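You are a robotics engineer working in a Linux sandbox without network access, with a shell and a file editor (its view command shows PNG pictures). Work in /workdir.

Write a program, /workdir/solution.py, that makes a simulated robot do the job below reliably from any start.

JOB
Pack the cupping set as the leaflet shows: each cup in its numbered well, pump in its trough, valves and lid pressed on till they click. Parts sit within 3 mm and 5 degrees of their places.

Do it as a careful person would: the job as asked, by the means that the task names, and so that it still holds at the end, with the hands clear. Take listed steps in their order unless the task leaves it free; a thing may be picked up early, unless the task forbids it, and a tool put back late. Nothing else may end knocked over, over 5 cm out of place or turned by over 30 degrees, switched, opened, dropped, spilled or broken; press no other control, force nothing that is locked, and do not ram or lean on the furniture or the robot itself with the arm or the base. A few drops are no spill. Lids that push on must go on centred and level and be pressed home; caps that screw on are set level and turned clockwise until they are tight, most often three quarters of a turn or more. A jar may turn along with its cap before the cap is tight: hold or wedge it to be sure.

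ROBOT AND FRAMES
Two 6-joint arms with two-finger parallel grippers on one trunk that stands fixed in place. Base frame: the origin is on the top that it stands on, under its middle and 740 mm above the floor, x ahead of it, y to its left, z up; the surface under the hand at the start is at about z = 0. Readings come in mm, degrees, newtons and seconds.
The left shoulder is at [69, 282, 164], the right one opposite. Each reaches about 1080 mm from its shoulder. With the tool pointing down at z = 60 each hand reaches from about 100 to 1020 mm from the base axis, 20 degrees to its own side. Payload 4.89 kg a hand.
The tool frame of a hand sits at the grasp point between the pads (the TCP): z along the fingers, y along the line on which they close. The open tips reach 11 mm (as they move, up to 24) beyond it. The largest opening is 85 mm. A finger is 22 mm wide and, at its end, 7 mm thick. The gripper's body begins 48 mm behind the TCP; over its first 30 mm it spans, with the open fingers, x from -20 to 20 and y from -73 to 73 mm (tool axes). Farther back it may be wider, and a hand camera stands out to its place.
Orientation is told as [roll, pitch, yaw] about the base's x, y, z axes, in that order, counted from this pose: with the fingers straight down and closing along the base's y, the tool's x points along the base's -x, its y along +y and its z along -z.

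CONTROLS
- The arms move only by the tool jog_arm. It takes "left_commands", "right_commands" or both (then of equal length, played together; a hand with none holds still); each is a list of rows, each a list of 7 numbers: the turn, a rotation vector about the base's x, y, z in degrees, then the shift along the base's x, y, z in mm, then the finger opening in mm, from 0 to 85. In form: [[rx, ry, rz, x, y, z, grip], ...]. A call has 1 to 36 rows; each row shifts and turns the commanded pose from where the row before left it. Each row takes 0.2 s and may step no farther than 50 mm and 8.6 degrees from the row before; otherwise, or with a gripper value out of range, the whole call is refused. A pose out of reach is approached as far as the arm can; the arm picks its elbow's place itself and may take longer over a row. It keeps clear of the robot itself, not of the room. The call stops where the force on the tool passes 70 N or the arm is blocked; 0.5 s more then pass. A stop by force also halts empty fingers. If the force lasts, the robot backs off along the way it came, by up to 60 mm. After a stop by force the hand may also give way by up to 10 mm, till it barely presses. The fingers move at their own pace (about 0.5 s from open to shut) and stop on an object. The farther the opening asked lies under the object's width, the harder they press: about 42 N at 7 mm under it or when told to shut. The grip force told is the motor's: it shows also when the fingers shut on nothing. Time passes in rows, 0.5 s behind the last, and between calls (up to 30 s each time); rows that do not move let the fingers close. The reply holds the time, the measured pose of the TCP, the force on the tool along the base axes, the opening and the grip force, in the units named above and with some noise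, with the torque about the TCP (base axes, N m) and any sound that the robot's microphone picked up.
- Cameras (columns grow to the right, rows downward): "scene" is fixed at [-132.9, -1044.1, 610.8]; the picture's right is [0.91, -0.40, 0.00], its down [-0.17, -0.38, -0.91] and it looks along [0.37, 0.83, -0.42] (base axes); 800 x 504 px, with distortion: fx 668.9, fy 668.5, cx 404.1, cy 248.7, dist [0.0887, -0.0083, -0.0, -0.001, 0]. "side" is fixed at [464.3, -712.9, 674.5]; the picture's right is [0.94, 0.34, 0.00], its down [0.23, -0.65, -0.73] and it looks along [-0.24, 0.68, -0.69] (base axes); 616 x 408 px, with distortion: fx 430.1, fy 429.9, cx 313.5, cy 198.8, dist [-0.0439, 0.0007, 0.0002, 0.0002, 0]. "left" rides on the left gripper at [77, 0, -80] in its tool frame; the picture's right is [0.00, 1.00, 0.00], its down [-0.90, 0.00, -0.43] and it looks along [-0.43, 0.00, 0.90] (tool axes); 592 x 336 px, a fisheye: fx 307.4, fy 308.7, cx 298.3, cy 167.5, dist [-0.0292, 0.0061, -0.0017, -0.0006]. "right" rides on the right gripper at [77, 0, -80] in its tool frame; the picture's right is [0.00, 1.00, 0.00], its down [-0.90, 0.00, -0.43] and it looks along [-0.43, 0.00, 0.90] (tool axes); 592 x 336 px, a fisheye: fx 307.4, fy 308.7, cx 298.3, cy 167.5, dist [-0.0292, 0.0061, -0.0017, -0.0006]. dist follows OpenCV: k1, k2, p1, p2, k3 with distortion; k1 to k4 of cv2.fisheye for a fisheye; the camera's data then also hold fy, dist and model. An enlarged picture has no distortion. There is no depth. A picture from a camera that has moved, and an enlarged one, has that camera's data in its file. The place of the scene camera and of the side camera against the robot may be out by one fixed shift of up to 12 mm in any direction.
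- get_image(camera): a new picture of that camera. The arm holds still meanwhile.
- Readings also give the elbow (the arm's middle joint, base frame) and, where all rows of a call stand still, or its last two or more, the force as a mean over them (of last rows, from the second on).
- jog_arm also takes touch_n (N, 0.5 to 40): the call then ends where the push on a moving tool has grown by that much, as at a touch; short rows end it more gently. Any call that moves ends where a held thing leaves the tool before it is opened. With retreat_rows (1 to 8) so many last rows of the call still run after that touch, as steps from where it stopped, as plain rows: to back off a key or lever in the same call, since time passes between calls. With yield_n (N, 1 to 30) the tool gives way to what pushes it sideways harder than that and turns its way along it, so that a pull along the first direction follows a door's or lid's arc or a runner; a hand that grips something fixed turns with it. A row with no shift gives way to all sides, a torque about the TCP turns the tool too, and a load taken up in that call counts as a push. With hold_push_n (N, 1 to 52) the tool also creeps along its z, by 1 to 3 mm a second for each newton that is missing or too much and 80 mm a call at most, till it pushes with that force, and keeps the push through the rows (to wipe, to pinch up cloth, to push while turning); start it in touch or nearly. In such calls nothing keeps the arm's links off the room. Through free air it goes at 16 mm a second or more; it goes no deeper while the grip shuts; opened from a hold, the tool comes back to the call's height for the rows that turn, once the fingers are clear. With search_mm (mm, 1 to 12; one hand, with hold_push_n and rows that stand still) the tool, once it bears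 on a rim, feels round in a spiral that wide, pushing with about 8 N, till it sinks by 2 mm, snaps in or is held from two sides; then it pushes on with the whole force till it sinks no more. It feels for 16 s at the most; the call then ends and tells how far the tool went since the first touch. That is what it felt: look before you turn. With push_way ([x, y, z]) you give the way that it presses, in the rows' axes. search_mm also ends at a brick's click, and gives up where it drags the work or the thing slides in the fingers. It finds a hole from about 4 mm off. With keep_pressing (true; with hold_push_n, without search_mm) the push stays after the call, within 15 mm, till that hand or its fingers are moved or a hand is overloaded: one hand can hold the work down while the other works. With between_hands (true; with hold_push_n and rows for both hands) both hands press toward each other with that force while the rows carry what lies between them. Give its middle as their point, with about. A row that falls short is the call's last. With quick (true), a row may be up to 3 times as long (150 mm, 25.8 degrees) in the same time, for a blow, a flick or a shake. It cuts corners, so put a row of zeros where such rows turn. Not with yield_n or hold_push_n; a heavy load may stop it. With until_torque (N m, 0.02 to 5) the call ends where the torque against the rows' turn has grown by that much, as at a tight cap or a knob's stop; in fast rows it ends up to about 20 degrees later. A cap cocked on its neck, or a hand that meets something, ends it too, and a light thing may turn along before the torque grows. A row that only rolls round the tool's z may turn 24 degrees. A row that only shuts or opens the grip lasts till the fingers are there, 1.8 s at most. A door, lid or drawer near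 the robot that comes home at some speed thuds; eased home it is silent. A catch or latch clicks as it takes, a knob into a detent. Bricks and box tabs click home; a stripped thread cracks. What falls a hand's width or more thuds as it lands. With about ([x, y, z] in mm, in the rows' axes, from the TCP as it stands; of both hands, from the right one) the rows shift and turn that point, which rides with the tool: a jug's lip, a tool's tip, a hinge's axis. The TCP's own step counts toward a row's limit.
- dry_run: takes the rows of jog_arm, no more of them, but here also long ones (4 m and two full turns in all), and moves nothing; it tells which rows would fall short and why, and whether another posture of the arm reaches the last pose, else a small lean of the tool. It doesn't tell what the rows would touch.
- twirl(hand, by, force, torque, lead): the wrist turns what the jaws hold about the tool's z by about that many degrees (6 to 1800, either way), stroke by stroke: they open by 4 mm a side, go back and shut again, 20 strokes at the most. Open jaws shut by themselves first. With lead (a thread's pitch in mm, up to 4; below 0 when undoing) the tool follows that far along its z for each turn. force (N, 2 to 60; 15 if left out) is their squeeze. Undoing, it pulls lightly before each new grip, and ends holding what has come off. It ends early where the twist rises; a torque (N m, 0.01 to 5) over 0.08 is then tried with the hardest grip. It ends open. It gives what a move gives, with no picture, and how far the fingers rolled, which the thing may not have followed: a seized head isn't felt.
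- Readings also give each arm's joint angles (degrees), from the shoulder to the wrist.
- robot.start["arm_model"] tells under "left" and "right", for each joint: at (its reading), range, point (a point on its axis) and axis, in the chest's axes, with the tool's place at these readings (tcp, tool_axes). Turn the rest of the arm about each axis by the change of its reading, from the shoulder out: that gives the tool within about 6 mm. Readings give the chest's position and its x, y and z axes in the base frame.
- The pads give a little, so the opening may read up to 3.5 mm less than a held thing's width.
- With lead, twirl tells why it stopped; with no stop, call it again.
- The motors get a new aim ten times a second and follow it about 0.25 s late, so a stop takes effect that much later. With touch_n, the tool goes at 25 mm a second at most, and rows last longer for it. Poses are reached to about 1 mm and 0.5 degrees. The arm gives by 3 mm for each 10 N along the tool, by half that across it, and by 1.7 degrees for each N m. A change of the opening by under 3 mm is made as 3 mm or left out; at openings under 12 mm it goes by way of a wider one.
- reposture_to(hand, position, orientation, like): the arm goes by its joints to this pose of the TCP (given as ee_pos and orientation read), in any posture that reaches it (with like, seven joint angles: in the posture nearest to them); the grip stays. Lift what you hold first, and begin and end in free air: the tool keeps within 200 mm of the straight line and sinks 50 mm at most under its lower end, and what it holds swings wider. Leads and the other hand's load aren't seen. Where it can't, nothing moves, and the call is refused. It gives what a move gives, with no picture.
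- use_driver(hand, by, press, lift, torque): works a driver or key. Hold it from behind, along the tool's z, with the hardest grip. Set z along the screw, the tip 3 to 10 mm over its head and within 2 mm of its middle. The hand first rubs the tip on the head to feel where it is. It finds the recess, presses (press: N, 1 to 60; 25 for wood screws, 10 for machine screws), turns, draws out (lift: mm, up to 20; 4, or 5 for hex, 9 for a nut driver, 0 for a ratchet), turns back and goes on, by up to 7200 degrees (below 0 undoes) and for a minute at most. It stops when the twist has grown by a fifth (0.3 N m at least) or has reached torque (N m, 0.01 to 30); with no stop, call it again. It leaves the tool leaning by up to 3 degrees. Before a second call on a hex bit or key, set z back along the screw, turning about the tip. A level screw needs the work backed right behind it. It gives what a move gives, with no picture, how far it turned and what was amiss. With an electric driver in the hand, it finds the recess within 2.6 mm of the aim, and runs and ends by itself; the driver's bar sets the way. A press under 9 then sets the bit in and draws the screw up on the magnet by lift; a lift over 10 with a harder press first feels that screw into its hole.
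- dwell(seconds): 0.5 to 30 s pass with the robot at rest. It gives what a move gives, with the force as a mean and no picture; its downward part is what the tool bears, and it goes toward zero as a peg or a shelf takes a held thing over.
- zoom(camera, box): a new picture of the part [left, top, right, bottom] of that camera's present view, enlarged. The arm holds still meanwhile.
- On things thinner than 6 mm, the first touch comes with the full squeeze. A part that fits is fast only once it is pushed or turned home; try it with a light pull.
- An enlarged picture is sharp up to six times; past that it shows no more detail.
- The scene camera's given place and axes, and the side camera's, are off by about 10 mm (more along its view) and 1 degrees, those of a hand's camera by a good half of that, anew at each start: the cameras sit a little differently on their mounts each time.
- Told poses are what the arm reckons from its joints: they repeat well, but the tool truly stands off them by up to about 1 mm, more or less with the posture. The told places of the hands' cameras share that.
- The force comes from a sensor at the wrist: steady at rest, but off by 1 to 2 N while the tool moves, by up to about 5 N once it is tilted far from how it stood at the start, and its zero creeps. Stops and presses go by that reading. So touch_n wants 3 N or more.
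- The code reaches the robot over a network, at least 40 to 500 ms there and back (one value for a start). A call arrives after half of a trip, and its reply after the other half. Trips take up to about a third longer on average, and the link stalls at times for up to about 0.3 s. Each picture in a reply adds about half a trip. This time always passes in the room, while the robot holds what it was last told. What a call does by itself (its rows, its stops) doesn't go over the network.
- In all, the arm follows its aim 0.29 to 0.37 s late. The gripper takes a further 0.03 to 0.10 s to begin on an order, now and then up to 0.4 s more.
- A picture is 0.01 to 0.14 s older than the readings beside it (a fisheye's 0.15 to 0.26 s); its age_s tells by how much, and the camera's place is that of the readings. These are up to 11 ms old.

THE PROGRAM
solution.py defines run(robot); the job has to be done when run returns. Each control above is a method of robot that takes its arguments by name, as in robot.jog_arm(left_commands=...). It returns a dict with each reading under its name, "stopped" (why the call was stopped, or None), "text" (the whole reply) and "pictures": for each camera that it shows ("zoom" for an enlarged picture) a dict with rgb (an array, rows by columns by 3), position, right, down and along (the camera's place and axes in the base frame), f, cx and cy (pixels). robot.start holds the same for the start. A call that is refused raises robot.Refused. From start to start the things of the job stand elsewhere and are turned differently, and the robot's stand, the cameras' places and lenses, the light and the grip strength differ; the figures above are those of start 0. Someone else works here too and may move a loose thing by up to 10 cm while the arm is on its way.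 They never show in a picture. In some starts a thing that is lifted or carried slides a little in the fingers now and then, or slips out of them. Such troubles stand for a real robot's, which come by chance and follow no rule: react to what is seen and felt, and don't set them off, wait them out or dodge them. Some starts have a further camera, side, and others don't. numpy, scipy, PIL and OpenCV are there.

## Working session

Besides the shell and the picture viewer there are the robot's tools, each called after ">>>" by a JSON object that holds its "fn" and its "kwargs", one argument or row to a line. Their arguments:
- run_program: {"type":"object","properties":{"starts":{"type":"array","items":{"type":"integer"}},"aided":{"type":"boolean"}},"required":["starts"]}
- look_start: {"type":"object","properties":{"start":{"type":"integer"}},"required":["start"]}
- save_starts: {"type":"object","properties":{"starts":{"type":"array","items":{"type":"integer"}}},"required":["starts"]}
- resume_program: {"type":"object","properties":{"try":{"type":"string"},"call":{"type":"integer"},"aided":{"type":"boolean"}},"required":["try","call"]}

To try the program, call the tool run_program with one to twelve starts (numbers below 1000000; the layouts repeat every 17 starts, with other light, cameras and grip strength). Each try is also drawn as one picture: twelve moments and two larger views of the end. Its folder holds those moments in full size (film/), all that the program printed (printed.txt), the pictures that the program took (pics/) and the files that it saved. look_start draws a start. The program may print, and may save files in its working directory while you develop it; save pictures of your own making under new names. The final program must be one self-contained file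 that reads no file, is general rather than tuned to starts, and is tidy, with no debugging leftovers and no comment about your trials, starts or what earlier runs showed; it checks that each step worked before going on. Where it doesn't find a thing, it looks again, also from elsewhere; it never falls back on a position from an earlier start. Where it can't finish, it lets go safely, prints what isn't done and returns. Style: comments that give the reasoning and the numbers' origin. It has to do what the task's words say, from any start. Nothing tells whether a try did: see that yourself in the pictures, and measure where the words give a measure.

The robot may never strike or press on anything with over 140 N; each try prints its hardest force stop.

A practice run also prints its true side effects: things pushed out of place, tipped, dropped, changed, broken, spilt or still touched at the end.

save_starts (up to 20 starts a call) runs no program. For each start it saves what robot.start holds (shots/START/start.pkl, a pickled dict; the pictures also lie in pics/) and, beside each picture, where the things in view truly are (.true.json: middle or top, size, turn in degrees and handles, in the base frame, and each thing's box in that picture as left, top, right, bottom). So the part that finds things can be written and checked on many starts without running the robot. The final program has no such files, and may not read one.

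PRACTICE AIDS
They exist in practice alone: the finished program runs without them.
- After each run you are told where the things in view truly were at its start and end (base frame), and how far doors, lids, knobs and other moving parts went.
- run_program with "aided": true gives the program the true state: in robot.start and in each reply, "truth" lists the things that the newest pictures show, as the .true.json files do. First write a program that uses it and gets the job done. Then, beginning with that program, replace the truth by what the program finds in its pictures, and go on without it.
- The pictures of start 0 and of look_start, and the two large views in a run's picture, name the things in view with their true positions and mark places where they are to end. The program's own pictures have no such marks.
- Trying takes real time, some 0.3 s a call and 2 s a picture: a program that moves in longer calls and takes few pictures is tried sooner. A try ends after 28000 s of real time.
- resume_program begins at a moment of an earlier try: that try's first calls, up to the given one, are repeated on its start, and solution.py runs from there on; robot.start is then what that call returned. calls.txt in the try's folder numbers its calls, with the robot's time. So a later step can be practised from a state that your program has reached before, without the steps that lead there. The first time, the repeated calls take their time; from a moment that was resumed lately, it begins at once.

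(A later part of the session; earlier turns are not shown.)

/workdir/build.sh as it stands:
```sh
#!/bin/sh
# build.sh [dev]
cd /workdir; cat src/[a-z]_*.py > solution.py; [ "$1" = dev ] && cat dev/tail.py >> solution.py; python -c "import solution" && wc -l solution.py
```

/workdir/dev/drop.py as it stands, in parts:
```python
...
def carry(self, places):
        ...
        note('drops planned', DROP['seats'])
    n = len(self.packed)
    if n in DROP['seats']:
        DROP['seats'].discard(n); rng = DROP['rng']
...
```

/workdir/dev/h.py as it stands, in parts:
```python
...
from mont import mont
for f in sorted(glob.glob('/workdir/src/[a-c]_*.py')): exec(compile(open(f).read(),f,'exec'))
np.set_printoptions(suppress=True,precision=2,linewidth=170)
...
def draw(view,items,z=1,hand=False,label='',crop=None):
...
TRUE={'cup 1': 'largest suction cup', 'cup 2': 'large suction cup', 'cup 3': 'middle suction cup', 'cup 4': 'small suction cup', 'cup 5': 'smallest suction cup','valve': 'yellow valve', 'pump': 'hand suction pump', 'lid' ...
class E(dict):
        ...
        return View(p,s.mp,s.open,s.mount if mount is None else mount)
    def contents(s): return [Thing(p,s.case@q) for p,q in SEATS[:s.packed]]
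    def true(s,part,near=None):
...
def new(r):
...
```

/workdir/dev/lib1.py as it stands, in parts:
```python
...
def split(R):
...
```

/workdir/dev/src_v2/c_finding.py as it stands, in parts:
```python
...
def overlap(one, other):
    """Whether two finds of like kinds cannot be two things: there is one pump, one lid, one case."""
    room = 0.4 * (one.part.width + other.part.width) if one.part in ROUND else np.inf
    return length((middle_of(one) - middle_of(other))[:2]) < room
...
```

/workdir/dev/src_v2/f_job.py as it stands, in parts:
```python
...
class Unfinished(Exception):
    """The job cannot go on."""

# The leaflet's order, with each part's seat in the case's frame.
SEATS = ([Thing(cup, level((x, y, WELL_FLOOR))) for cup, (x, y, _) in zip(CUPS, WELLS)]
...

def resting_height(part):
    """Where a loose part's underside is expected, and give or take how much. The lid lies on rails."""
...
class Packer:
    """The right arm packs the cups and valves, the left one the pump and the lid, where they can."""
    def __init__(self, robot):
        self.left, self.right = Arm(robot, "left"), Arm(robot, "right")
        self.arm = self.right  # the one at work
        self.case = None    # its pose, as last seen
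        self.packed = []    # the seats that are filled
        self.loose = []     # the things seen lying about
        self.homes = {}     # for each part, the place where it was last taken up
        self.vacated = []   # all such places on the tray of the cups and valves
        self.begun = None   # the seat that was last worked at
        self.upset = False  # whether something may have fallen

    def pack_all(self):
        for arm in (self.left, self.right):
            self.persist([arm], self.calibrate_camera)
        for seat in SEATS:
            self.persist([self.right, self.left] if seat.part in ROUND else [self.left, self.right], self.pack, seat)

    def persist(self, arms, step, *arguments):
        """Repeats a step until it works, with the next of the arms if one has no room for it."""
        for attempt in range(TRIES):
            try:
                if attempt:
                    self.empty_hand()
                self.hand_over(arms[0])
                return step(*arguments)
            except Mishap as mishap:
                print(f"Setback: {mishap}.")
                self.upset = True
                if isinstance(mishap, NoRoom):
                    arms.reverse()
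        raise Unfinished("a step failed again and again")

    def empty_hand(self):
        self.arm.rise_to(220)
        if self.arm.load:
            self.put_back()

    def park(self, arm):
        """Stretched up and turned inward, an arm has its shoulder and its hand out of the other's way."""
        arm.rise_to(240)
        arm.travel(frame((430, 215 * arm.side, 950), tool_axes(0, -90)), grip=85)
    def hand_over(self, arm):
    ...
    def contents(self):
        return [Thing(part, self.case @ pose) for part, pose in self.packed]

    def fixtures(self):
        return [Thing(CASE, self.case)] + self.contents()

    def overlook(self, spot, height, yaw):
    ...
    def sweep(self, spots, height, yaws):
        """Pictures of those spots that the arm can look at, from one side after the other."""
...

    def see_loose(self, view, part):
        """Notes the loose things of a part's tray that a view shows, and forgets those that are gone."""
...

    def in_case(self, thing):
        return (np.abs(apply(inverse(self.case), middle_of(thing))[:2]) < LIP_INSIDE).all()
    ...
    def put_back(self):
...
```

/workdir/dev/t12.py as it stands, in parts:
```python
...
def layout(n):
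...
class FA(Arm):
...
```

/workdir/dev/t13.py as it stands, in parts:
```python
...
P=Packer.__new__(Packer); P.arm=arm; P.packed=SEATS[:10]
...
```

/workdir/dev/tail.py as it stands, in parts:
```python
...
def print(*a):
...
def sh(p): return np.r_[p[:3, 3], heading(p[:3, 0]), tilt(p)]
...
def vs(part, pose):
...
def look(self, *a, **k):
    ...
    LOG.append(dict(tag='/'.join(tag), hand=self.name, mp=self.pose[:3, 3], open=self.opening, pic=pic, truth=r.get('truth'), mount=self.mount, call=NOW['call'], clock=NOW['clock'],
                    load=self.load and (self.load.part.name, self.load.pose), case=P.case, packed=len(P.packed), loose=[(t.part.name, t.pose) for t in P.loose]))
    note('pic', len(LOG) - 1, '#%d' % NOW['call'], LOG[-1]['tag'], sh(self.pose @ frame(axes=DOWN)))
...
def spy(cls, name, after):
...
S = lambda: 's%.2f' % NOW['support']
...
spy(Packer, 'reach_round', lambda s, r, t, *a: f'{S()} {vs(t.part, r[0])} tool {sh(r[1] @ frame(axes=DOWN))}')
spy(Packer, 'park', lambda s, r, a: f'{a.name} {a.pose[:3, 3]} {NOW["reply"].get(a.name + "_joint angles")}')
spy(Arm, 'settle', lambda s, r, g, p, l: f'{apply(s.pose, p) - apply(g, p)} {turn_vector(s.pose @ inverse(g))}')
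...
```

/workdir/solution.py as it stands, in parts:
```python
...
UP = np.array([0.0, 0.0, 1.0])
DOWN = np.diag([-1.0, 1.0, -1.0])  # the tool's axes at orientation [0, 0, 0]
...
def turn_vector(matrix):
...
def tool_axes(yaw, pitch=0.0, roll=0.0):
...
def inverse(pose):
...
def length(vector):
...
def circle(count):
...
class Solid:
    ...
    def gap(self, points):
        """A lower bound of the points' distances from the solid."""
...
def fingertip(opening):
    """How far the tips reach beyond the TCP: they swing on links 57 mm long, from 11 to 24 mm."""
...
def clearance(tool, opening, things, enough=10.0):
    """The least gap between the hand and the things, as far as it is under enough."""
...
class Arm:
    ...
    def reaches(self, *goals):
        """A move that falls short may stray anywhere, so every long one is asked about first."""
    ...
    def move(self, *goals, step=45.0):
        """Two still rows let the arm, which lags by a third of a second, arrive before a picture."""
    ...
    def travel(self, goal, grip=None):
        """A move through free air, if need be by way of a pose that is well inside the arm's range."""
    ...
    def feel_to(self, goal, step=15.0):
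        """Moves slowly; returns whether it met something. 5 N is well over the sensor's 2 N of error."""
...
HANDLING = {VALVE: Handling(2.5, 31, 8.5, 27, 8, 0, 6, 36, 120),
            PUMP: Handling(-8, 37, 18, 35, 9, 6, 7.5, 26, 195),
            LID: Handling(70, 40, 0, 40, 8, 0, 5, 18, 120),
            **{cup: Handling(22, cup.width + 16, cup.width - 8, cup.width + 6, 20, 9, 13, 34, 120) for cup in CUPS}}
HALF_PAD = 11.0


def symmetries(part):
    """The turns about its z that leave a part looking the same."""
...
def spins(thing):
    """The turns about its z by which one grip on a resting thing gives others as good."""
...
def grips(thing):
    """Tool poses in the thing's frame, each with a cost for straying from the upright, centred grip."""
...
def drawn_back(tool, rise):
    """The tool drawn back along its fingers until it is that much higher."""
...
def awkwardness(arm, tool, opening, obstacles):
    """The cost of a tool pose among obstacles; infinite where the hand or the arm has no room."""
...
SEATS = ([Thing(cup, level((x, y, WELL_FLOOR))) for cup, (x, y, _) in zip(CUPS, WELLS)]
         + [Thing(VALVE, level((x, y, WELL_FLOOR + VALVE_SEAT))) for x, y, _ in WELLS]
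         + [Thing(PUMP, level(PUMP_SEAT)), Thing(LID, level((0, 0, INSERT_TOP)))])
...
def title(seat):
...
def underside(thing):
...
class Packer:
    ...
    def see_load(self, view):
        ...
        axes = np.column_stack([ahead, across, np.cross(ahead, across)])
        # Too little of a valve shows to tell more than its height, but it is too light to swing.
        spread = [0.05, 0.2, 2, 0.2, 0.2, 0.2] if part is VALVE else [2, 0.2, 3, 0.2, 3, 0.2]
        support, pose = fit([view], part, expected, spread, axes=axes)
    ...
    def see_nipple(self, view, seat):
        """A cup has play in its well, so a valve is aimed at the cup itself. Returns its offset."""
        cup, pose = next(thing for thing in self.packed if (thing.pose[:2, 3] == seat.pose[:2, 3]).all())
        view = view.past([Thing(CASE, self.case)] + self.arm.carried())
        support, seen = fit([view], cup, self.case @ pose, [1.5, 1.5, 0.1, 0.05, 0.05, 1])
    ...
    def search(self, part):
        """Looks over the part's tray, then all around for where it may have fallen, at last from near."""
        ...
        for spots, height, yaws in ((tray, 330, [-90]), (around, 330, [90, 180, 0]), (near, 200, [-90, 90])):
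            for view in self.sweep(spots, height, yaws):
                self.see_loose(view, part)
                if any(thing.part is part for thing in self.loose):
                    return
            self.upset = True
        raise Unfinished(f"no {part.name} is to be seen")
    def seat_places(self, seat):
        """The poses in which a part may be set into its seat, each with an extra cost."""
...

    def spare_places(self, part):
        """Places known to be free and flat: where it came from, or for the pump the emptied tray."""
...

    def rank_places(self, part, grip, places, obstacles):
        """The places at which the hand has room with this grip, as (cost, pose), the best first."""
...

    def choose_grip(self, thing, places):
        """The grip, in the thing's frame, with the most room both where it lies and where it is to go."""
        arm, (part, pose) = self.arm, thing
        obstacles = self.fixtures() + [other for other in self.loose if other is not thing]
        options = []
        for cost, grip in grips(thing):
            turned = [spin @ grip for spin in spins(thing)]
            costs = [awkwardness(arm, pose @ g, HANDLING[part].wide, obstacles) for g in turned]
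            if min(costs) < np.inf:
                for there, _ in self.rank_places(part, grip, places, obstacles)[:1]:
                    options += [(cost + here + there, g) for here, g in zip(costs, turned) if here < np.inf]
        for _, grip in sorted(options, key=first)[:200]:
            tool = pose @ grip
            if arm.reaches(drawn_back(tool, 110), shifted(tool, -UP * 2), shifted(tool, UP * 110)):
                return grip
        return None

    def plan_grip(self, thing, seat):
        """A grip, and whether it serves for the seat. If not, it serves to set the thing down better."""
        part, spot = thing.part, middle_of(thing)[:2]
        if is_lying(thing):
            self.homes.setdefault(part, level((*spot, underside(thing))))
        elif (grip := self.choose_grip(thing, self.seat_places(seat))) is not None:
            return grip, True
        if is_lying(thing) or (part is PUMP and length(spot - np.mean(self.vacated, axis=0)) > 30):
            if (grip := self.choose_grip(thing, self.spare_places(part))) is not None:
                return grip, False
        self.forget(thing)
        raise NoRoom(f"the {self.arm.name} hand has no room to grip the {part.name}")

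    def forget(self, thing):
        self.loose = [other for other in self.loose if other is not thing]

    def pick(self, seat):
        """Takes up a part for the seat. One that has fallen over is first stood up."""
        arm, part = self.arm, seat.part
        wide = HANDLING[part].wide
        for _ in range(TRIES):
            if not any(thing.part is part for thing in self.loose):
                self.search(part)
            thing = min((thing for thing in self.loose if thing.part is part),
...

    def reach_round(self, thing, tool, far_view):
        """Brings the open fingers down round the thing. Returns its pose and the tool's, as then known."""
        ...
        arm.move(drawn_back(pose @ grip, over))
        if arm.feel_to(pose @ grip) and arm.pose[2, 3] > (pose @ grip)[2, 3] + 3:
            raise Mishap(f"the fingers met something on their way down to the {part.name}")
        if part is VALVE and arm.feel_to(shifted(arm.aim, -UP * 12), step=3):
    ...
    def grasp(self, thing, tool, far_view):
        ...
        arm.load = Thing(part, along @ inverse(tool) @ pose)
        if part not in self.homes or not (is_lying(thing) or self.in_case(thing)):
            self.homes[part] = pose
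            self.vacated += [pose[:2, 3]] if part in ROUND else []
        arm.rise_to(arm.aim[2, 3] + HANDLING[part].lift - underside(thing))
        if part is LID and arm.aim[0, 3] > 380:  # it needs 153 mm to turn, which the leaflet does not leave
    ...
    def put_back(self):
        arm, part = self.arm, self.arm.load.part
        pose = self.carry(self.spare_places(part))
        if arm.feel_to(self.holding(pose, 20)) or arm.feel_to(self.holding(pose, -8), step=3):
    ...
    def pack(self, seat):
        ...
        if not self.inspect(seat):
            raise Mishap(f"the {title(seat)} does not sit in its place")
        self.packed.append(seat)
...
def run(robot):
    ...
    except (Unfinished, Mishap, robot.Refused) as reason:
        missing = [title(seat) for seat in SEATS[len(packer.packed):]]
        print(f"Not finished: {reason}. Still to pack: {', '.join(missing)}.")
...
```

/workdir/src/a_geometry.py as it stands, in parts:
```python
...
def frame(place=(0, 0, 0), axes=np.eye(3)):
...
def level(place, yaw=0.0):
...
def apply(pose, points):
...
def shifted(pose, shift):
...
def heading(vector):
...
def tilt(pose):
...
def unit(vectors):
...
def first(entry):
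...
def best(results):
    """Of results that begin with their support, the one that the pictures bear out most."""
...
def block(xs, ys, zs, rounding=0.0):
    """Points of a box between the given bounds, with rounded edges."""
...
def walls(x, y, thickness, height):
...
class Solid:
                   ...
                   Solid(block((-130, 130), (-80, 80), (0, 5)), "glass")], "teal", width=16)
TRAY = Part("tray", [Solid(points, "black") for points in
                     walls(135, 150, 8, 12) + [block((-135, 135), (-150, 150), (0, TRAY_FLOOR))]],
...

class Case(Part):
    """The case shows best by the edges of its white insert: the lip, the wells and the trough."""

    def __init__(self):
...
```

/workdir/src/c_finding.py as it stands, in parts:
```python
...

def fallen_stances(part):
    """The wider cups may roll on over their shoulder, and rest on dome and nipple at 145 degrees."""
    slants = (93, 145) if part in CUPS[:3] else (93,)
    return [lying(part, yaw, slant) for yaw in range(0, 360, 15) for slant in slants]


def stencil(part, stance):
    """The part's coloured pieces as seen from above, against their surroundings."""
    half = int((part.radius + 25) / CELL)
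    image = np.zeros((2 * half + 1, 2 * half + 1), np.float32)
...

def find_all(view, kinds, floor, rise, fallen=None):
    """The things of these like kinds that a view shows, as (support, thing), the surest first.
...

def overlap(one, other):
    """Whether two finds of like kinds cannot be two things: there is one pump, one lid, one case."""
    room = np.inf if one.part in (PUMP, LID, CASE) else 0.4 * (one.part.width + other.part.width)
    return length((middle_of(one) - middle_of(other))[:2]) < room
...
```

View /workdir/view/a.png

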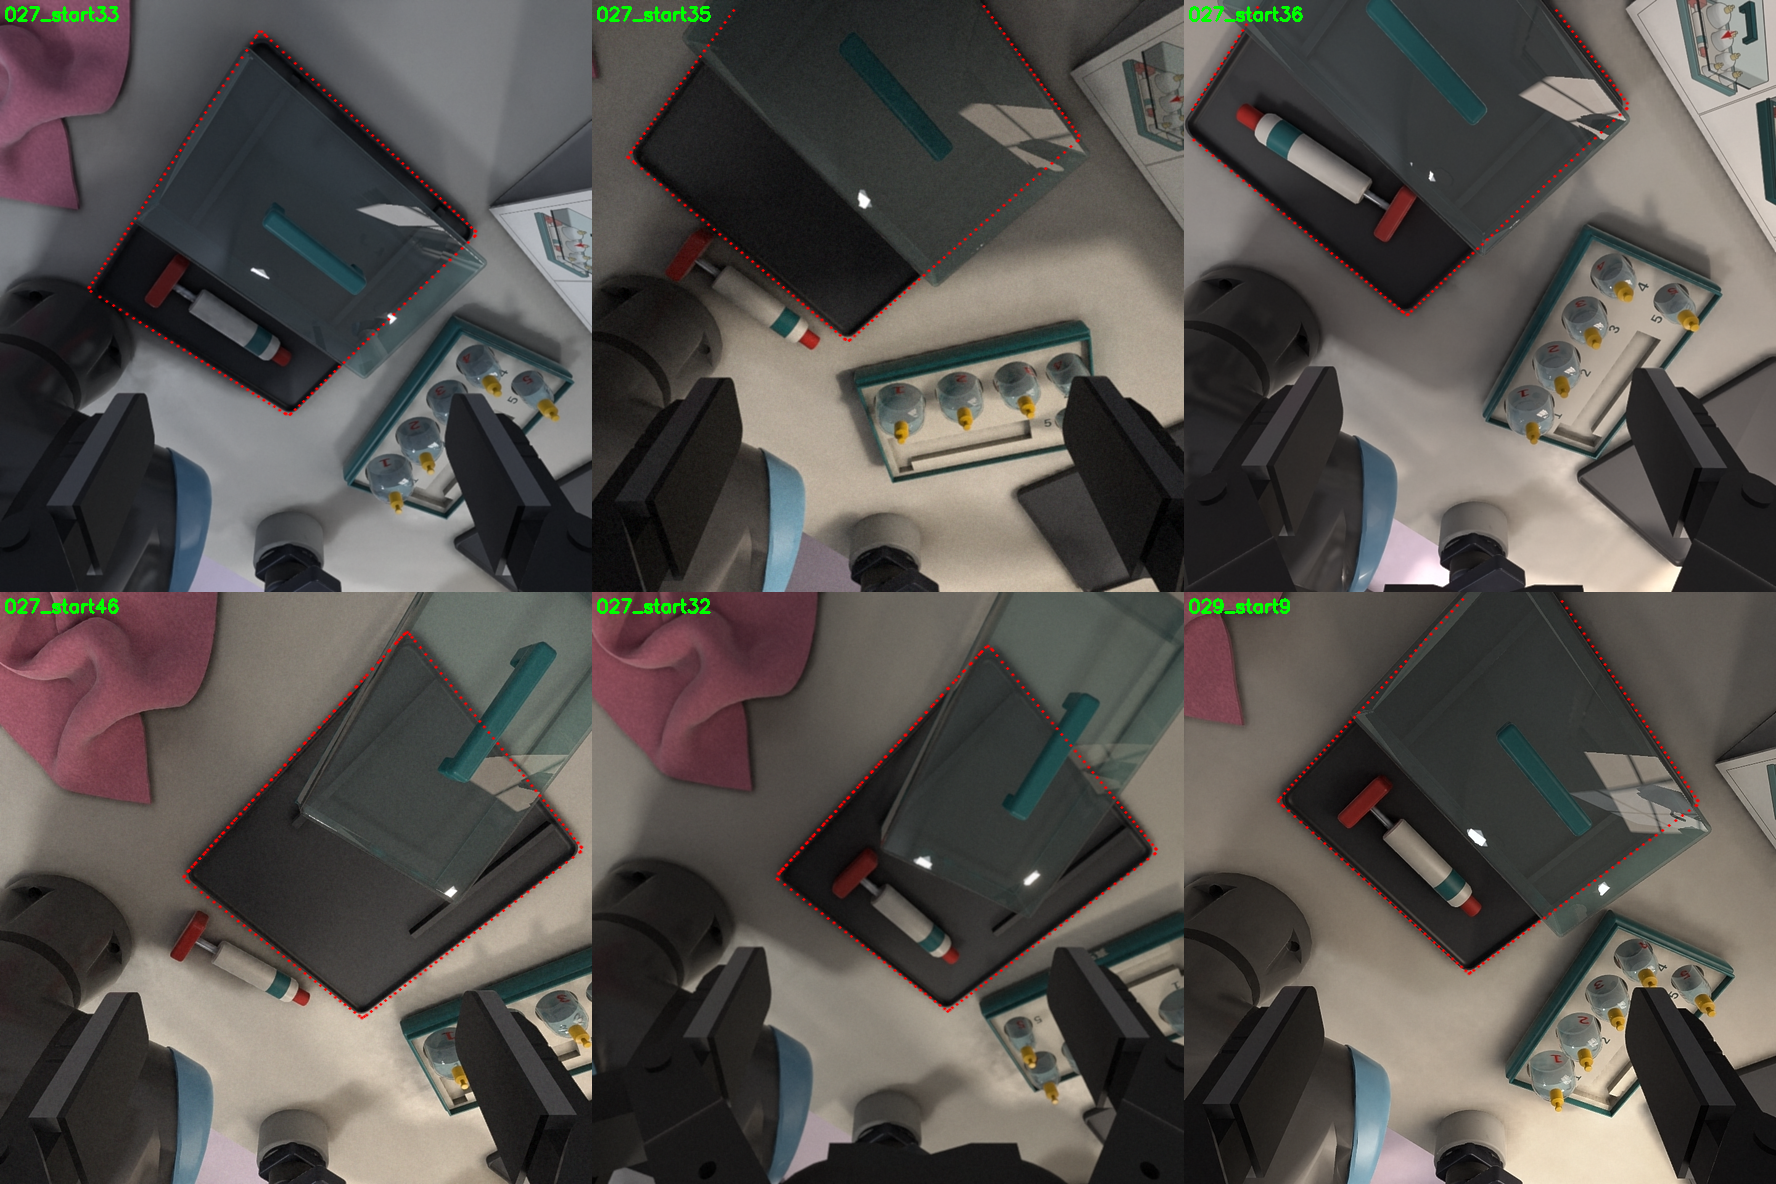

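```bash
cd /workdir; cat > dev/ed.py <<'EOF'
A,B,C,D,E,F=['/workdir/src/'+x for x in ('a_geometry.py','b_vision.py','c_finding.py','d_arm.py','e_grips.py','f_job.py')]
def sub(f,a,b,n=1):
    s=open(f).read(); assert s.count(a)>=1,(f,a); assert n!=1 or s.count(a)==1,(f,a,s.count(a)); open(f,'w').write(s.replace(a,b))
def between(f,a,b,new):
    s=open(f).read(); i=s.index(a); j=s.index(b,i) if b else len(s); open(f,'w').write(s[:i]+new+s[j:])
EOF
python - <<'EOF'
exec(open('/workdir/dev/ed.py').read())
between(A,'TRAY = Part(','\n\nclass Case','''TRAY = Part("tray", [Solid(block((-134, 134), (-149, 149), (0, 12)), "black")], "black")
RIM = Part("rim", [Solid(points) for points in walls(134, 149, 7, 12)], None)  # the tray as an obstacle
''')
sub(C,'''    room = np.inf if one.part in (PUMP, LID, CASE) else 0.4 * (one.part.width + other.part.width)''','''    room = 0.4 * (one.part.width + other.part.width) if one.part in ROUND else np.inf''')
between(C,'def fallen_stances','\n\ndef stencil','''def fallen_stances(part):
    """The wider cups may roll on over their shoulder, and rest on dome and nipple at 145 degrees."""
    slants = (93, 145) if part in CUPS[:3] else (93,) if part in ROUND else ()
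    return [lying(part, yaw, slant) for yaw in range(0, 360, 15) for slant in slants]
''')
between(C,'def find_all','\n\ndef overlap','''def find_all(view, kinds, floor, rise, fallen=()):
    """The things of these like kinds that a view shows, as (support, thing), the surest first.

    The kinds named as fallen are also looked for lying on their sides.
    """
    typical = kinds[len(kinds) // 2]
    found = []
    for poses in seeds(view, typical, stances(typical), floor, 12 if typical in ROUND else 4):
        here = list(examine(view, itertools.product(kinds, poses), 12, rise))
        if max(map(first, here), default=0) < 0.75:
            for part in (kind for kind in kinds if kind in fallen):
                # Its colour may be strongest at one end. With more ways to fit by chance, it has to fit better.
                guesses = [(part, shifted(pose, poses[0][:3, 3])) for pose in fallen_stances(part)]
                here += [(support - 0.1, thing) for support, thing in examine(view, guesses, 0.8 * part.radius, rise)]
        found += here
    kept = []
    for support, thing in sorted(found, key=first, reverse=True):
        if support > BORNE_OUT and not any(overlap(thing, other) for _, other in kept):
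            kept.append((support, thing))
    return kept


def triangulate(views, thing):
    """Fits a part that may rest at any height and slant; one view alone would mix these up with its place."""
    part, middle = thing.part, middle_of(thing)
    lead = max(views, key=lambda view: view.share_shown(thing))
    poses = stances(part) + fallen_stances(part)
    if part in CUPS:  # it may have come to rest half in a well
        poses += [lying(part, yaw, slant) for yaw in range(0, 360, 20) for slant in (25, 120)]
    slid = [slide(lead, part, shifted(pose, middle - apply(pose, part.middle)), 0.4 * part.radius + 6)
            for pose in poses]
    guesses = []
    for _, pose in sorted(slid, key=first, reverse=True)[:8]:
        sight = unit(lead.eye - apply(pose, part.middle))
        along = [shifted(pose, sight * step) for step in range(-24, 25, 3)]
        guesses.append(best((sum(slide(view, part, guess, 0)[0] for view in views), guess) for guess in along))
    spread = [4, 4, 4, 10, 10, 10]
    results = [fit(views, part, guess, spread, fit(views, part, guess, spread, reach=0.15 * part.radius + 1)[1])
               for _, guess in sorted(guesses, key=first, reverse=True)[:4]]
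    support, pose = best(results)
    if part in ROUND:  # its turn about its own axis does not show, and is chosen so that its x points down
        axes = lying(part, heading(pose[:2, 2]), tilt(pose) * (tilt(pose) > 8))[:3, :3]
        pose = frame(apply(pose, part.middle) - axes @ part.middle, axes)
    return support, Thing(part, pose)
''')
EOF
cat > dev/t20.py <<'EOF'
exec(open('/workdir/dev/h.py').read())
def tri(r,idx,part,start):
    L=new(r); vs=[L[i].view().past([Thing(CASE,L[i].case)]+L[i].contents()) for i in idx]
    t0=time.time(); s,t=triangulate(vs,Thing(part,shifted(np.eye(4),np.array(start)-part.middle)))
    q=[e.true(part,np.array(start)) for e in (L[i] for i in idx) if e.true(part)][0]
    print(r,idx,'s%.2f'%s,middle_of(t),'tilt %.0f'%tilt(t.pose),q['centre'],q['tilt'],'%.1fs'%(time.time()-t0),[round(v.share_shown(t),1) for v in vs])
    return [cv2.resize(draw(v,[t],z=2,crop=2.2*part.radius),(400,400)) for v in vs]
rows=[tri('029_start5',(117,124,141),VALVE,[305,-14,37]),tri('029_start7',(26,31,27),CUPS[1],[440,-42,55]),tri('029_start31',(29,33,34),CUPS[1],[407,-335,31]),tri('029_start12',(27,28,29),CUPS[1],[280,-322,36])]
cv2.imwrite('/workdir/view/a.png',np.hstack([np.vstack(r) for r in rows]))
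EOF
python dev/t20.py
```

```text
029_start5 (117, 124, 141) s0.73 [305.27  -8.83  24.31] tilt 88 [305.0, -9.0, 24.0] 95 2.6s [np.float64(1.0), np.float64(1.0), np.float64(1.0)]
029_start7 (26, 31, 27) s0.54 [432.79 -45.1   45.64] tilt 125 [433.0, -45.0, 45.0] 122 1.8s [np.float64(0.9), np.float64(0.9), np.float64(0.9)]
029_start31 (29, 33, 34) s0.65 [ 406.14 -334.25   28.32] tilt 143 [407.0, -334.0, 31.0] 142 1.5s [np.float64(1.0), np.float64(1.0), np.float64(0.0)]
029_start12 (27, 28, 29) s0.67 [ 288.94 -315.15   28.16] tilt 89 [289.0, -315.0, 29.0] 90 1.7s [np.float64(1.0), np.float64(1.0), np.float64(1.0)]
```

View /workdir/view/a.png

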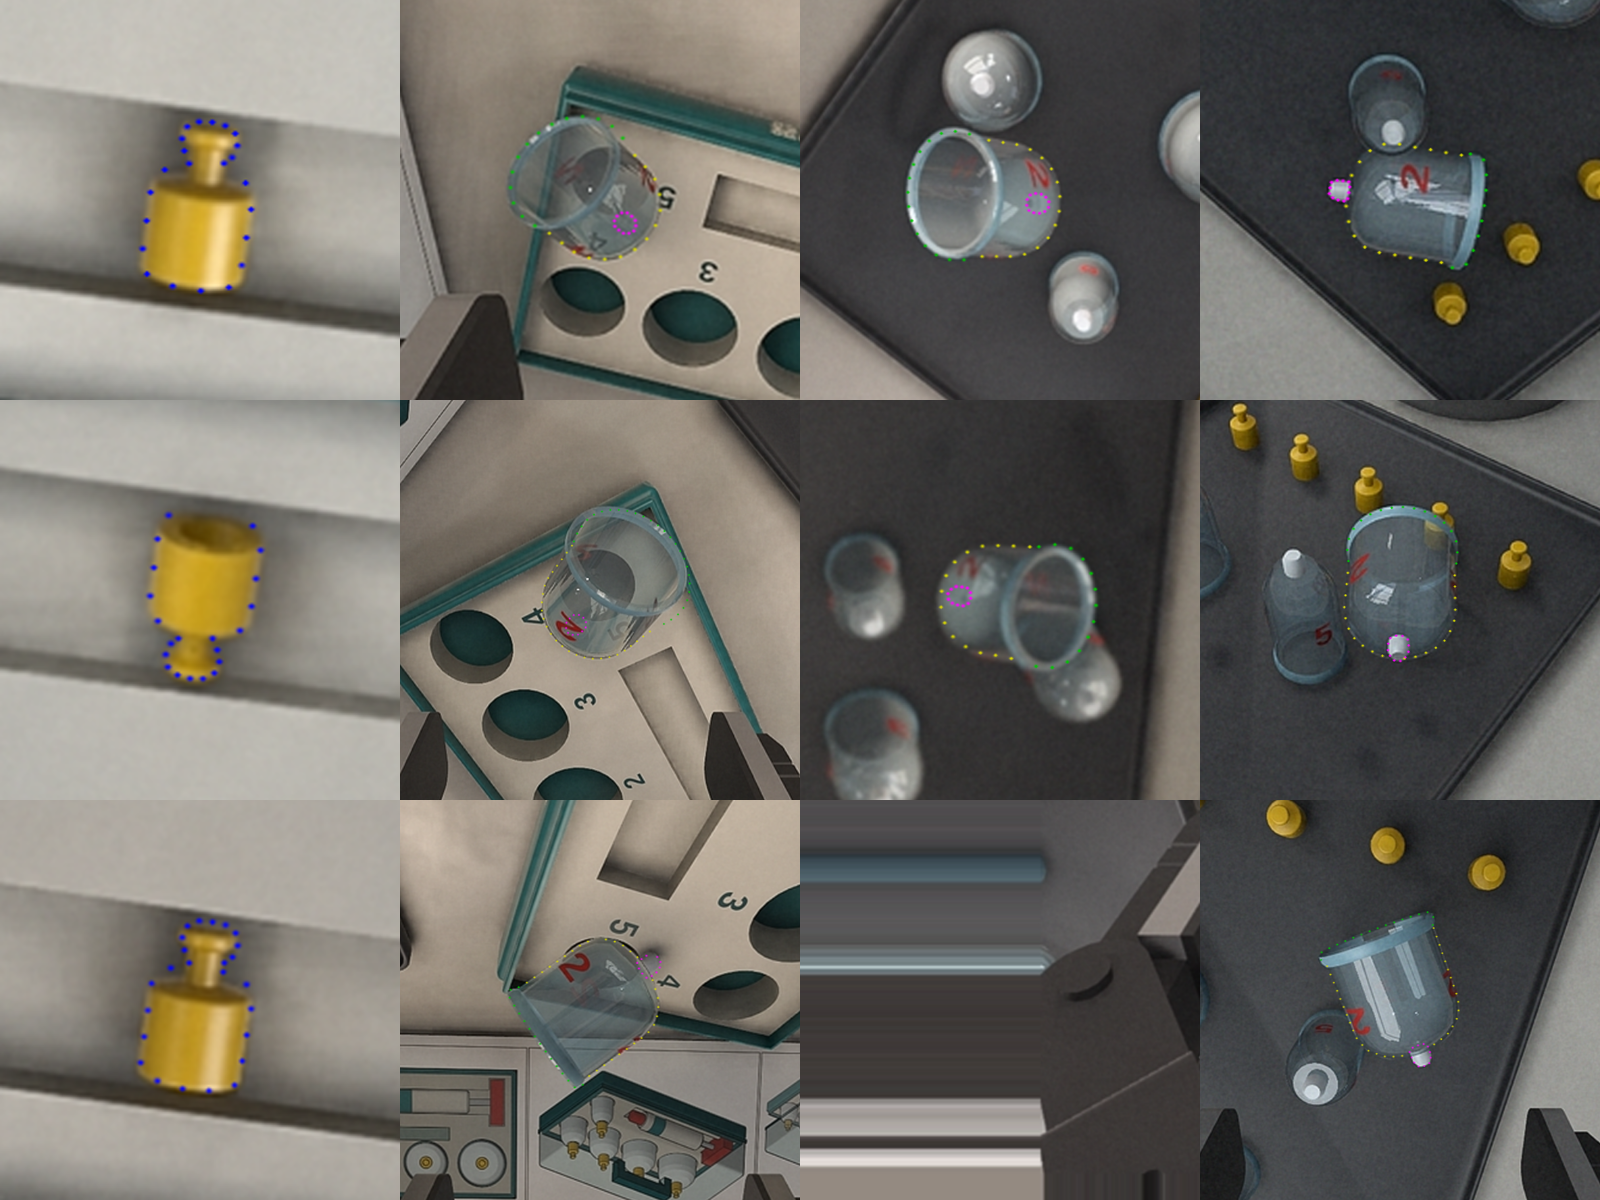

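```bash
cd /workdir; python - <<'EOF'
exec(open('/workdir/dev/ed.py').read())
between(F,"# The leaflet's order","def resting_height",'''# The leaflet's steps in their order, each with its parts' seats in the case's frame.
Seat = namedtuple("Seat", "name part pose")
STEPS = [[Seat(cup.name, cup, level((x, y, WELL_FLOOR))) for cup, (x, y, _) in zip(CUPS, WELLS)],
         [Seat(f"valve {number}", VALVE, level((x, y, WELL_FLOOR + VALVE_SEAT)))
          for number, (x, y, _) in enumerate(WELLS, 1)],
         [Seat("pump", PUMP, level(PUMP_SEAT))],
         [Seat("lid", LID, level((0, 0, INSERT_TOP)))]]


''')
between(F,"        self.arm = self.right  # the one at work","    def empty_hand",'''        self.arm = self.right   # the one at work
        self.case = None        # its pose, as last seen
        self.tray = (0.6, [])   # the best support so far for the cups' tray, and its rim
        self.packed = []        # the seats that are filled
        self.loose = []         # the things seen lying about
        self.vacated = []       # the things as they stood when they were taken up
        self.hemmed_in = set()  # the parts for which no grip was found
        self.begun = None       # the seat that was last worked at
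        self.upset = False      # whether something may have fallen

    def pack_all(self):
        for arm in (self.left, self.right):
            if not any(self.attempt(arm, self.calibrate_camera) for _ in range(2)):
                raise Unfinished(f"the {arm.name} camera cannot be calibrated on the case")
        for waiting in STEPS:
            near, far = (self.right, self.left) if waiting[0].part in ROUND else (self.left, self.right)
            # The order within a step is free: a part that fails waits until the others are out of its way.
            for arm in (near, near, far, near, far):
                waiting = [seat for seat in waiting if not self.attempt(arm, self.pack, seat)]
            if waiting:
                raise Unfinished(f"the {waiting[0].name} failed again and again")

    def attempt(self, arm, task, *arguments):
        """Tries a task up to three times, but not again if the arm has no room. Returns whether it worked."""
        for _ in range(3):
            try:
                self.empty_hand()
                self.hand_over(arm)
                task(*arguments)
                return True
            except Mishap as mishap:
                print(f"Setback: {mishap}.")
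                self.upset = True
                if isinstance(mishap, NoRoom):
                    break
        return False

''')
sub(F,'''        self.arm.rise_to(220)
        if self.arm.load:
            self.put_back()
''','''        if self.upset:
            self.arm.rise_to(220)
        if self.arm.load:
            self.put_back()
''')
sub(F,'''for part, pose in self.packed]
''','''for _, part, pose in self.packed]
''')
sub(F,'''        return [Thing(CASE, self.case)] + self.contents()
''','''        return [Thing(CASE, self.case)] + self.contents() + self.tray[1]

    def obstacles(self, but=None):
        return self.fixtures() + [thing for thing in self.loose if thing is not but]
''')
between(F,"    def see_loose(","    def in_case",'''    def see_tray(self, view):
        for support, tray in find_all(view.past([Thing(CASE, self.case)]), [TRAY], 0, 0.5):
            if view.share_shown(tray) > 0.7:  # three corners tell its length from its width
                self.tray = best([self.tray, (support, [Thing(RIM, tray.pose)])])

    def see_loose(self, view, part):
        """Notes the loose things of a part's tray that a view shows, and forgets those that are gone."""
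        view = view.past(self.contents())
        fallen = [thing.part for thing in self.loose if is_lying(thing)] + [part] * self.upset
        for kinds in (CUPS, [VALVE]) if part in ROUND else ([PUMP], [LID]):
            floor, rise = resting_height(kinds[0])
            found = find_all(view.past([Thing(CASE, self.case)]), kinds, floor, rise, fallen)
            seen = [thing for _, thing in found if not self.in_case(thing)]
            if part in fallen and part in kinds:  # it may have fallen onto the case
                cups = [packed for packed in self.contents() if packed.part in CUPS and part in ROUND]
                seen += [thing for _, thing in find_all(view, [part], INSERT_TOP, 3 * rise, fallen)
                         if self.in_case(thing) and not any(overlap(thing, cup) for cup in cups)]
            self.loose = seen + [old for old in self.loose if old.part not in kinds or not (
                view.share_shown(old) > 0.9 or any(overlap(old, new) for new in seen))]

    def study(self, thing):
        """Measures a fallen part from three sides. Returns it, or None if it is not there after all."""
        views = list(self.sweep([middle_of(thing)[:2]], 190, (-120, 0, 120)))
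        for view in views:
            self.see_loose(view, thing.part)
        if len(views) < 2:
            raise NoRoom(f"the {thing.part.name} cannot be looked at")
        support, found = triangulate([view.past(self.fixtures()) for view in views], thing)
        self.loose = [other for other in self.loose if not (
            other.part in ROUND) == (thing.part in ROUND) or not self.same(other, found)]
        if support > BORNE_OUT:
            self.loose.append(found)
            return found
        return None

''')
EOF
grep -n "self.same" src/f_job.py
```

```text
201:            other.part in ROUND) == (thing.part in ROUND) or not self.same(other, found)]
```

```bash
cd /workdir; python - <<'EOF'
exec(open('/workdir/dev/ed.py').read())
sub(F,'''    def obstacles(self, but=None):
        return self.fixtures() + [thing for thing in self.loose if thing is not but]
''','''    def others(self, thing):
        """The loose things without this one, and without its like that were taken to be in its place."""
        return [other for other in self.loose if other.part.tint != thing.part.tint or not overlap(other, thing)]
''')
between(F,"    def study(","    def in_case",'''    def study(self, thing):
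        """Measures a doubtful find from three sides. Returns it, or None if it is not there after all."""
        part, middle = thing.part, middle_of(thing)
        views = list(self.sweep([middle[:2]], 190, (-120, 0, 120)))
        if len(views) < 2:
            raise NoRoom(f"the {part.name} cannot be looked at")
        for view in views:
            self.see_loose(view, part)
        near = [other for other in self.loose if other.part is part and length(middle_of(other) - middle) < 40]
        views = [view.past(self.fixtures()) for view in views]
        support, found = best(triangulate(views, guess) for guess in [thing] + near[:1])
        self.loose = self.others(thing)
        if support < BORNE_OUT:
            return None
        self.loose = self.others(found) + [found]
        return found

    def is_astray(self, thing):
        return is_lying(thing) or self.in_case(thing)

''')
sub(F,'''            for view in self.sweep(spots, height, yaws):
                self.see_loose(view, part)
''','''            for view in self.sweep(spots, height, yaws):
                if part in ROUND:
                    self.see_tray(view)
                self.see_loose(view, part)
''')
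between(F,"    def spare_places(","    def rank_places",'''    def spare_places(self, part, loose):
        """Places known to be flat and free: where such parts stood, for the pump amid the emptied tray."""
        if part is LID:
            return [(0, pose @ spin) for other, pose in self.vacated if other is LID for spin in symmetries(LID)]
        spots = [pose[:3, 3] for other, pose in self.vacated if other in ROUND]
        if part is PUMP:
            return [(0, shifted(stance, np.mean(spots, axis=0))) for stance in stances(PUMP)[::5]]
        spots = [spot for spot in spots if all(
            length((middle_of(other) - spot)[:2]) > part.radius + other.part.radius for other in loose)]
        places = [(0, level(spot, yaw)) for spot in spots for yaw in range(0, 360, 30)]
        # A fallen part that cannot be stood up at once is laid down so that the next grip can do it.
        for pose in (shifted(lying(part, yaw), spot) for spot in spots for yaw in range(0, 360, 60)):
            tools = [pose @ grip for _, grip in grips(Thing(part, pose))[:2]]
            cost = min(approach_cost(self.arm, tool, part, self.fixtures() + loose) for tool in tools)
            places += [(100 + cost, pose)] * (cost < np.inf)
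        return places

''')
between(F,"    def choose_grip(","    def reach_round",'''    def choose_grip(self, thing, places):
        """The grip, in the thing's frame, with the most room both where it lies and where it is to go."""
        arm, (part, pose) = self.arm, thing
        obstacles = self.fixtures() + self.others(thing)
        options = []
        for cost, grip in grips(thing):
            turned = [spin @ grip for spin in spins(thing)]
            costs = [approach_cost(arm, pose @ g, part, obstacles) for g in turned]
            if min(costs) < np.inf:
                for there, _ in self.rank_places(part, grip, places, obstacles)[:1]:
                    options += [(cost + here + there, g) for here, g in zip(costs, turned) if here < np.inf]
        for _, grip in sorted(options, key=first)[:200]:
            tool = pose @ grip
            if arm.reaches(drawn_back(tool, APPROACH), shifted(tool, -UP * 2), shifted(tool, UP * APPROACH)):
                return grip
        return None

    def plan_grip(self, thing, seat):
        """A grip or None, and whether it serves for the seat. If not, it serves to set the thing down better."""
        part = thing.part
        if not is_lying(thing) and (grip := self.choose_grip(thing, self.seat_places(seat))) is not None:
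            return grip, True
        if not self.vacated:
            self.vacated.append(Thing(part, level((*middle_of(thing)[:2], underside(thing)))))
        places = self.spare_places(part, self.others(thing))
        if part is PUMP:  # there is no gain in moving it to where it lies
            places = [place for place in places if length((place[1] - thing.pose)[:3, 3]) > 30]
        return self.choose_grip(thing, places) if part is PUMP or is_lying(thing) else None, False

    def plan_pick(self, seat):
        """The thing to take next, the grip, and whether that serves for the seat; or None to plan anew."""
        part = seat.part
        if not any(thing.part is part for thing in self.loose):
            self.search(part)
        things = [thing for thing in self.loose if thing.part is part]
        things.sort(key=lambda thing: (self.is_astray(thing), length(middle_of(thing) - self.case[:3, 3])))
        for thing in things:
            if (self.is_astray(thing) or part in self.hemmed_in) and (thing := self.study(thing)) is None:
                return None
            grip, serves = self.plan_grip(thing, seat)
            if grip is not None:
                return thing, grip, serves
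        if part in self.hemmed_in and is_lying(thing):
            return self.roll_clear(thing)
        self.hemmed_in.add(part)
        raise NoRoom(f"the {self.arm.name} hand has no room to grip the {part.name}")

    def roll_clear(self, thing):
        """Rolls a lying part, under the shut fingertips, towards where the fingers can get round it."""
        arm, (part, pose) = self.arm, thing
        obstacles = self.fixtures() + self.others(thing)
        body = apply(pose, part.points) + 3 * UP
        top = apply(pose, UP * 0.7 * part.middle[2]) + UP * (part.width / 2 + fingertip(0))
        options = []
        for way in circle(16):
            if min(gap(body + way * far, obstacles) for far in (10, 20, 30)) < 0:
                continue
            tools = [shifted(pose, way * 30) @ grip for _, grip in grips(thing)]
            gain = min([200] + [approach_cost(arm, tool, part, obstacles) for tool in tools])
            # The tips travel twice as far as the part, and so leave it behind: they had best start short of it.
            for lead, half in itertools.product((-6, 0, 7), (0, 180)):
                tool = frame(top + way * lead, tool_axes(heading(way) + half))
                room = sum(awkwardness(arm, shifted(tool, way * far), 0, obstacles) for far in (0, 20, 40))
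                options += [(gain + room + lead, tool, way)] * (room < np.inf)
        for _, tool, way in sorted(options, key=first):
            if arm.reaches(shifted(tool, UP * APPROACH), tool, shifted(tool, way * 40)):
                arm.travel(shifted(tool, UP * APPROACH), grip=0)
                if arm.feel_to(shifted(tool, UP * 15)) or arm.feel_to(shifted(tool, -UP * 8), step=3):
                    arm.move(shifted(arm.aim, -UP))
                    arm.feel_to(shifted(arm.aim, way * 40), step=3)
                return arm.rise_to(160)
        raise NoRoom(f"the {arm.name} hand has no room to roll the {part.name} clear")

    def confirm(self, thing, grip, view):
        """It, or a neighbour, may have been moved while the hand was on its way. If the plan still
        holds, returns the thing as it is seen now, and the tool's pose on it."""
        part = thing.part
        self.see_loose(view, part)
        for seen in (new for new in self.loose if new.part is part):
            turns = [seen.pose @ spin @ grip for spin in spins(seen)]
            tool = min(turns, key=lambda tool: length(turn_vector(tool @ inverse(view.tool))))
            if (length(middle_of(seen) - middle_of(thing)) < 8 and length(turn_vector(tool @ inverse(view.tool))) < 10
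                    and clearance(tool, HANDLING[part].wide, self.fixtures() + self.others(seen)) > 0):
                return seen, tool
        return None

    def pick(self, seat):
        """Takes up a part for the seat. One that has fallen over is first stood up."""
        arm, part = self.arm, seat.part
        for _ in range(8):
            if not (plan := self.plan_pick(seat)):
                continue
            thing, grip, serves = plan
            arm.rise_to(140)
            arm.travel(drawn_back(thing.pose @ grip, APPROACH), HANDLING[part].wide)
            view = arm.look(middle_of(thing))
            self.loose = self.others(thing)
            if found := (thing, thing.pose @ grip) if self.is_astray(thing) else self.confirm(thing, grip, view):
                self.loose = self.others(found[0])
                self.grasp(*found, view)
                if serves:
                    return
                self.put_back()
        raise NoRoom(f"the {arm.name} hand cannot get hold of the {part.name}")

''')
sub(F,'''        if part not in self.homes or not (is_lying(thing) or self.in_case(thing)):
            self.homes[part] = pose
            self.vacated += [pose[:2, 3]] if part in ROUND else []
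''','''        if not self.is_astray(thing):
            self.vacated.append(Thing(part, pose))
''')
sub(F,"self.carry(self.spare_places(part))","self.carry(self.spare_places(part, self.loose))")
sub(F,'''        if arm.feel_to(pose @ grip) and arm.pose[2, 3] > (pose @ grip)[2, 3] + 3:
''','''        # A finger may come down on a tray's rim; all but a valve can still be gripped from there.
        if arm.feel_to(pose @ grip) and (arm.pose - pose @ grip)[2, 3] > (3 if part is VALVE else 7):
''')
sub(F,'''        # Too little of a valve shows to tell more than its height, but it is too light to swing.
        spread = [0.05, 0.2, 2, 0.2, 0.2, 0.2] if''','''        # Too little of a valve shows to tell much more than its height, but it is too light to swing.
        spread = [0.4, 0.2, 2, 0.2, 0.2, 0.2] if''')
sub(F,'''        cup, pose = next(thing for thing in self.packed if (thing.pose[:2, 3] == seat.pose[:2, 3]).all())
''','''        _, cup, pose = STEPS[0][STEPS[1].index(seat)]
''')
sub(F,'f"the {title(seat)} does not','f"the {seat.name} does not')
sub(F,"[title(seat) for seat in SEATS[len(packer.packed):]]","[seat.name for seats in STEPS for seat in seats if seat not in packer.packed]")
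sub(E,'''HALF_PAD = 11.0
''','''HALF_PAD = 11.0
APPROACH = 110.0  # the height over its grip from which the hand looks at a thing and comes down
''')
s=open(E).read()+'''

def approach_cost(arm, tool, part, obstacles):
    """The cost of gripping a part with the tool at that pose, which it comes to along its fingers."""
    if intrusion(drawn_back(tool, APPROACH)) > LEAFLET_LEEWAY:
        return np.inf
    return awkwardness(arm, tool, HANDLING[part].wide, obstacles)
'''
open(E,'w').write(s)
T='/workdir/dev/tail.py'
sub(T,"packed=len(P.packed)","packed=[s.name for s in P.packed], tray=P.tray[1] and P.tray[1][0].pose")
sub(T,"spy(Packer, 'park'","""spy(Packer, 'study', lambda s, r, t: f'{S()} ' + (f'{middle_of(r)} {vs(r.part, r.pose)}' if r else 'None'))
spy(Packer, 'roll_clear', lambda s, r, t: f'{sh(s.arm.aim @ frame(axes=DOWN))}')
spy(Packer, 'see_tray', lambda s, r, v: f'{s.tray[0]:.2f} {s.tray[1] and sh(s.tray[1][0].pose)}')
spy(Packer, 'park'""")
sub('/workdir/dev/h.py',"for p,q in SEATS[:s.packed]]","for n,p,q in (sum(STEPS,[])[:s.packed] if isinstance(s.packed,int) else [x for x in sum(STEPS,[]) if x.name in s.packed])]")
sub('/workdir/dev/drop.py',"    n = len(self.packed)\n","    n = len(self.packed)\n")
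EOF
./build.sh; python -m pyflakes solution.py 2>/dev/null || python -m flake8 --max-line-length 120 solution.py 2>&1 | head; sed -n 1,60p dev/t13.py | head -50
```

```text
1632 solution.py
python3.13: No module named flake8
exec(open('/workdir/dev/t12.py').read().split("if __name__")[0])
arm=FA('left'); 
P=Packer.__new__(Packer); P.arm=arm; P.packed=SEATS[:10]
def fmt(g,pump,case):
    t=pump@g; s=shifted(case@SEATS[10].pose@g,UP*7); e=Rotation.from_matrix(g[:3,:3]@DOWN).as_euler('xyz',degrees=True)
    return ' '.join(map(str,(e.round(0),apply(g,UP*fingertip(28)).round(1),'rad %.0f %.0f'%(length(arm.outward(t)),length(arm.outward(s))),'gap %.1f %.1f'%(clearance(t,37,P.loose[-1:]),clearance(s,35,P.fixtures())))))
for n in range(17):
    case,pump,lid=things(n); P.case=case; P.loose=[Thing(PUMP,pump),Thing(LID,lid)]
    t0=time.time(); tried=[]
    arm.reaches=lambda *a:(tried.append(inverse(pump)@a[1]) or False)
    try: P.choose_grip(P.loose[0],P.seat_places(SEATS[10]))
    except Mishap as m: pass
    print(n,len(tried),'%.1fs'%(time.time()-t0),fmt(tried[0],pump,case) if tried else '')
    if n in (1,2):
        for g in tried[1:9]: print('      ',fmt(g,pump,case))
print(len(hand_cloud(37)))
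```

```bash
cd /workdir; cat dev/t12.py | head -30
```

```text
exec(open('/workdir/dev/h.py').read())
import json
def layout(n):
    T={}
    for f in glob.glob(f'/workdir/shots/{n}/pics/*.true.json'):
        for t in json.load(open(f))['things']: T.setdefault(t['name'],{})[tuple(t['centre'])]=t
    return {k:list(v.values()) for k,v in T.items()}
class FA(Arm):
    def __init__(s,name):
        s.name=name; s.side=1 if name=='left' else -1; s.foot=np.array([60.,420.*s.side]); s.aim=frame((380,300*s.side,300),DOWN)
def things(n):
    L=layout(n); c=L['cupping case'][0]; p=L['hand suction pump'][0]; l=L['cupping case lid'][0]
    return level((*c['centre'][:2],0),c['yaw']),level(p['centre'],p['yaw']),level((*l['centre'][:2],l['foot_top_z'][0]),l['yaw'])
if __name__=='__main__':
  arm=FA('left')
  for n in (0,1,2):
    case,pump,lid=things(n)
    cont=[Thing(p,case@q) for p,q in SEATS[:10]]
    print('layout',n)
    for cost,g in grips(PUMP):
        if abs(g[1,2])>1e-3: continue
        t=case@SEATS[10].pose@g; t0=pump@g
        print(g[:3,3].round(0),g[:3,2].round(2),g[0,0].round(1),'seat: case %.1f cont %.1f rad %.0f | pick: lid %.1f rad %.0f'%(clearance(t,36,[Thing(CASE,case)]),clearance(t,36,cont),length(arm.outward(t)),clearance(t0,40,[Thing(LID,lid)]),length(arm.outward(t0))))
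```

```bash
cd /workdir; cat > dev/t13.py <<'EOF'
exec(open('/workdir/dev/t12.py').read().split("if __name__")[0])
from multiprocessing import Pool
SEATS=sum(STEPS,[])
class R:
    class Refused(Exception): pass
    def dry_run(s,**k): return {'text':'every row is in reach'}
def one(n):
    L=layout(n); case,pump,lid=things(n); P=Packer.__new__(Packer); P.case=case; P.packed=[]; out=[]
    t=L['black cupping tray'][0]; P.tray=(1,[Thing(RIM,level((*t['centre'][:2],0),t['yaw']))])
    loose=[Thing(c,level((*L[TRUE[c.name]][0]['centre'][:2],4))) for c in CUPS]+[Thing(VALVE,level((*v['centre'][:2],4))) for v in L['yellow valve']]+[Thing(PUMP,pump),Thing(LID,lid)]
    P.loose=loose; P.vacated=[]
    for seat in SEATS:
        arm=P.arm=FA('right' if seat.part in ROUND else 'left'); arm.robot=R(); arm.grip=85
        T=[t for t in P.loose if t.part is seat.part]
        if not T: out.append('?'); P.packed.append(seat); continue
        thing=min(T,key=lambda t:length(middle_of(t)-case[:3,3]))
        g,serves=P.plan_grip(thing,seat)
        if g is None: out.append(seat.name+':NONE')
        else:
            tool=thing.pose@g; s='%.0f'%tilt(tool@frame(axes=DOWN))
            if seat.part is PUMP:
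                e=Rotation.from_matrix(g[:3,:3]@DOWN).as_euler('xyz',degrees=True); s='pump%s along %.0f'%(e.round(),apply(g,UP*fingertip(28))[0])
            out.append(s+('' if serves else '!')+('(i%.0f)'%intrusion(tool) if intrusion(tool)>-20 else ''))
        P.loose=P.others(thing); P.packed.append(seat); P.vacated.append(thing)
    return '%d '%n+' '.join(out)
with Pool(4) as p:
    for s in p.map(one,range(17)): print(s)
EOF
time python dev/t13.py; nproc
```

```text
2multiprocessing.pool.RemoteTraceback: 
"""
Traceback (most recent call last):
  File "/workdir/dev/t13.py", line 9, in one
    t=L['black cupping tray'][0]; P.tray=(1,[Thing(RIM,level((*t['centre'][:2],0),t['yaw']))])
      ~^^^^^^^^^^^^^^^^^^^^^^
KeyError: 'black cupping tray'
"""

The above exception was the direct cause of the following exception:

Traceback (most recent call last):
  File "/workdir/dev/t13.py", line 27, in <module>
    for s in p.map(one,range(17)): print(s)
             ~~~~~^^^^^^^^^^^^^^^
KeyError: 'black cupping tray'

real	1m51.236s
user	3m38.703s
sys	0m0.087s
```

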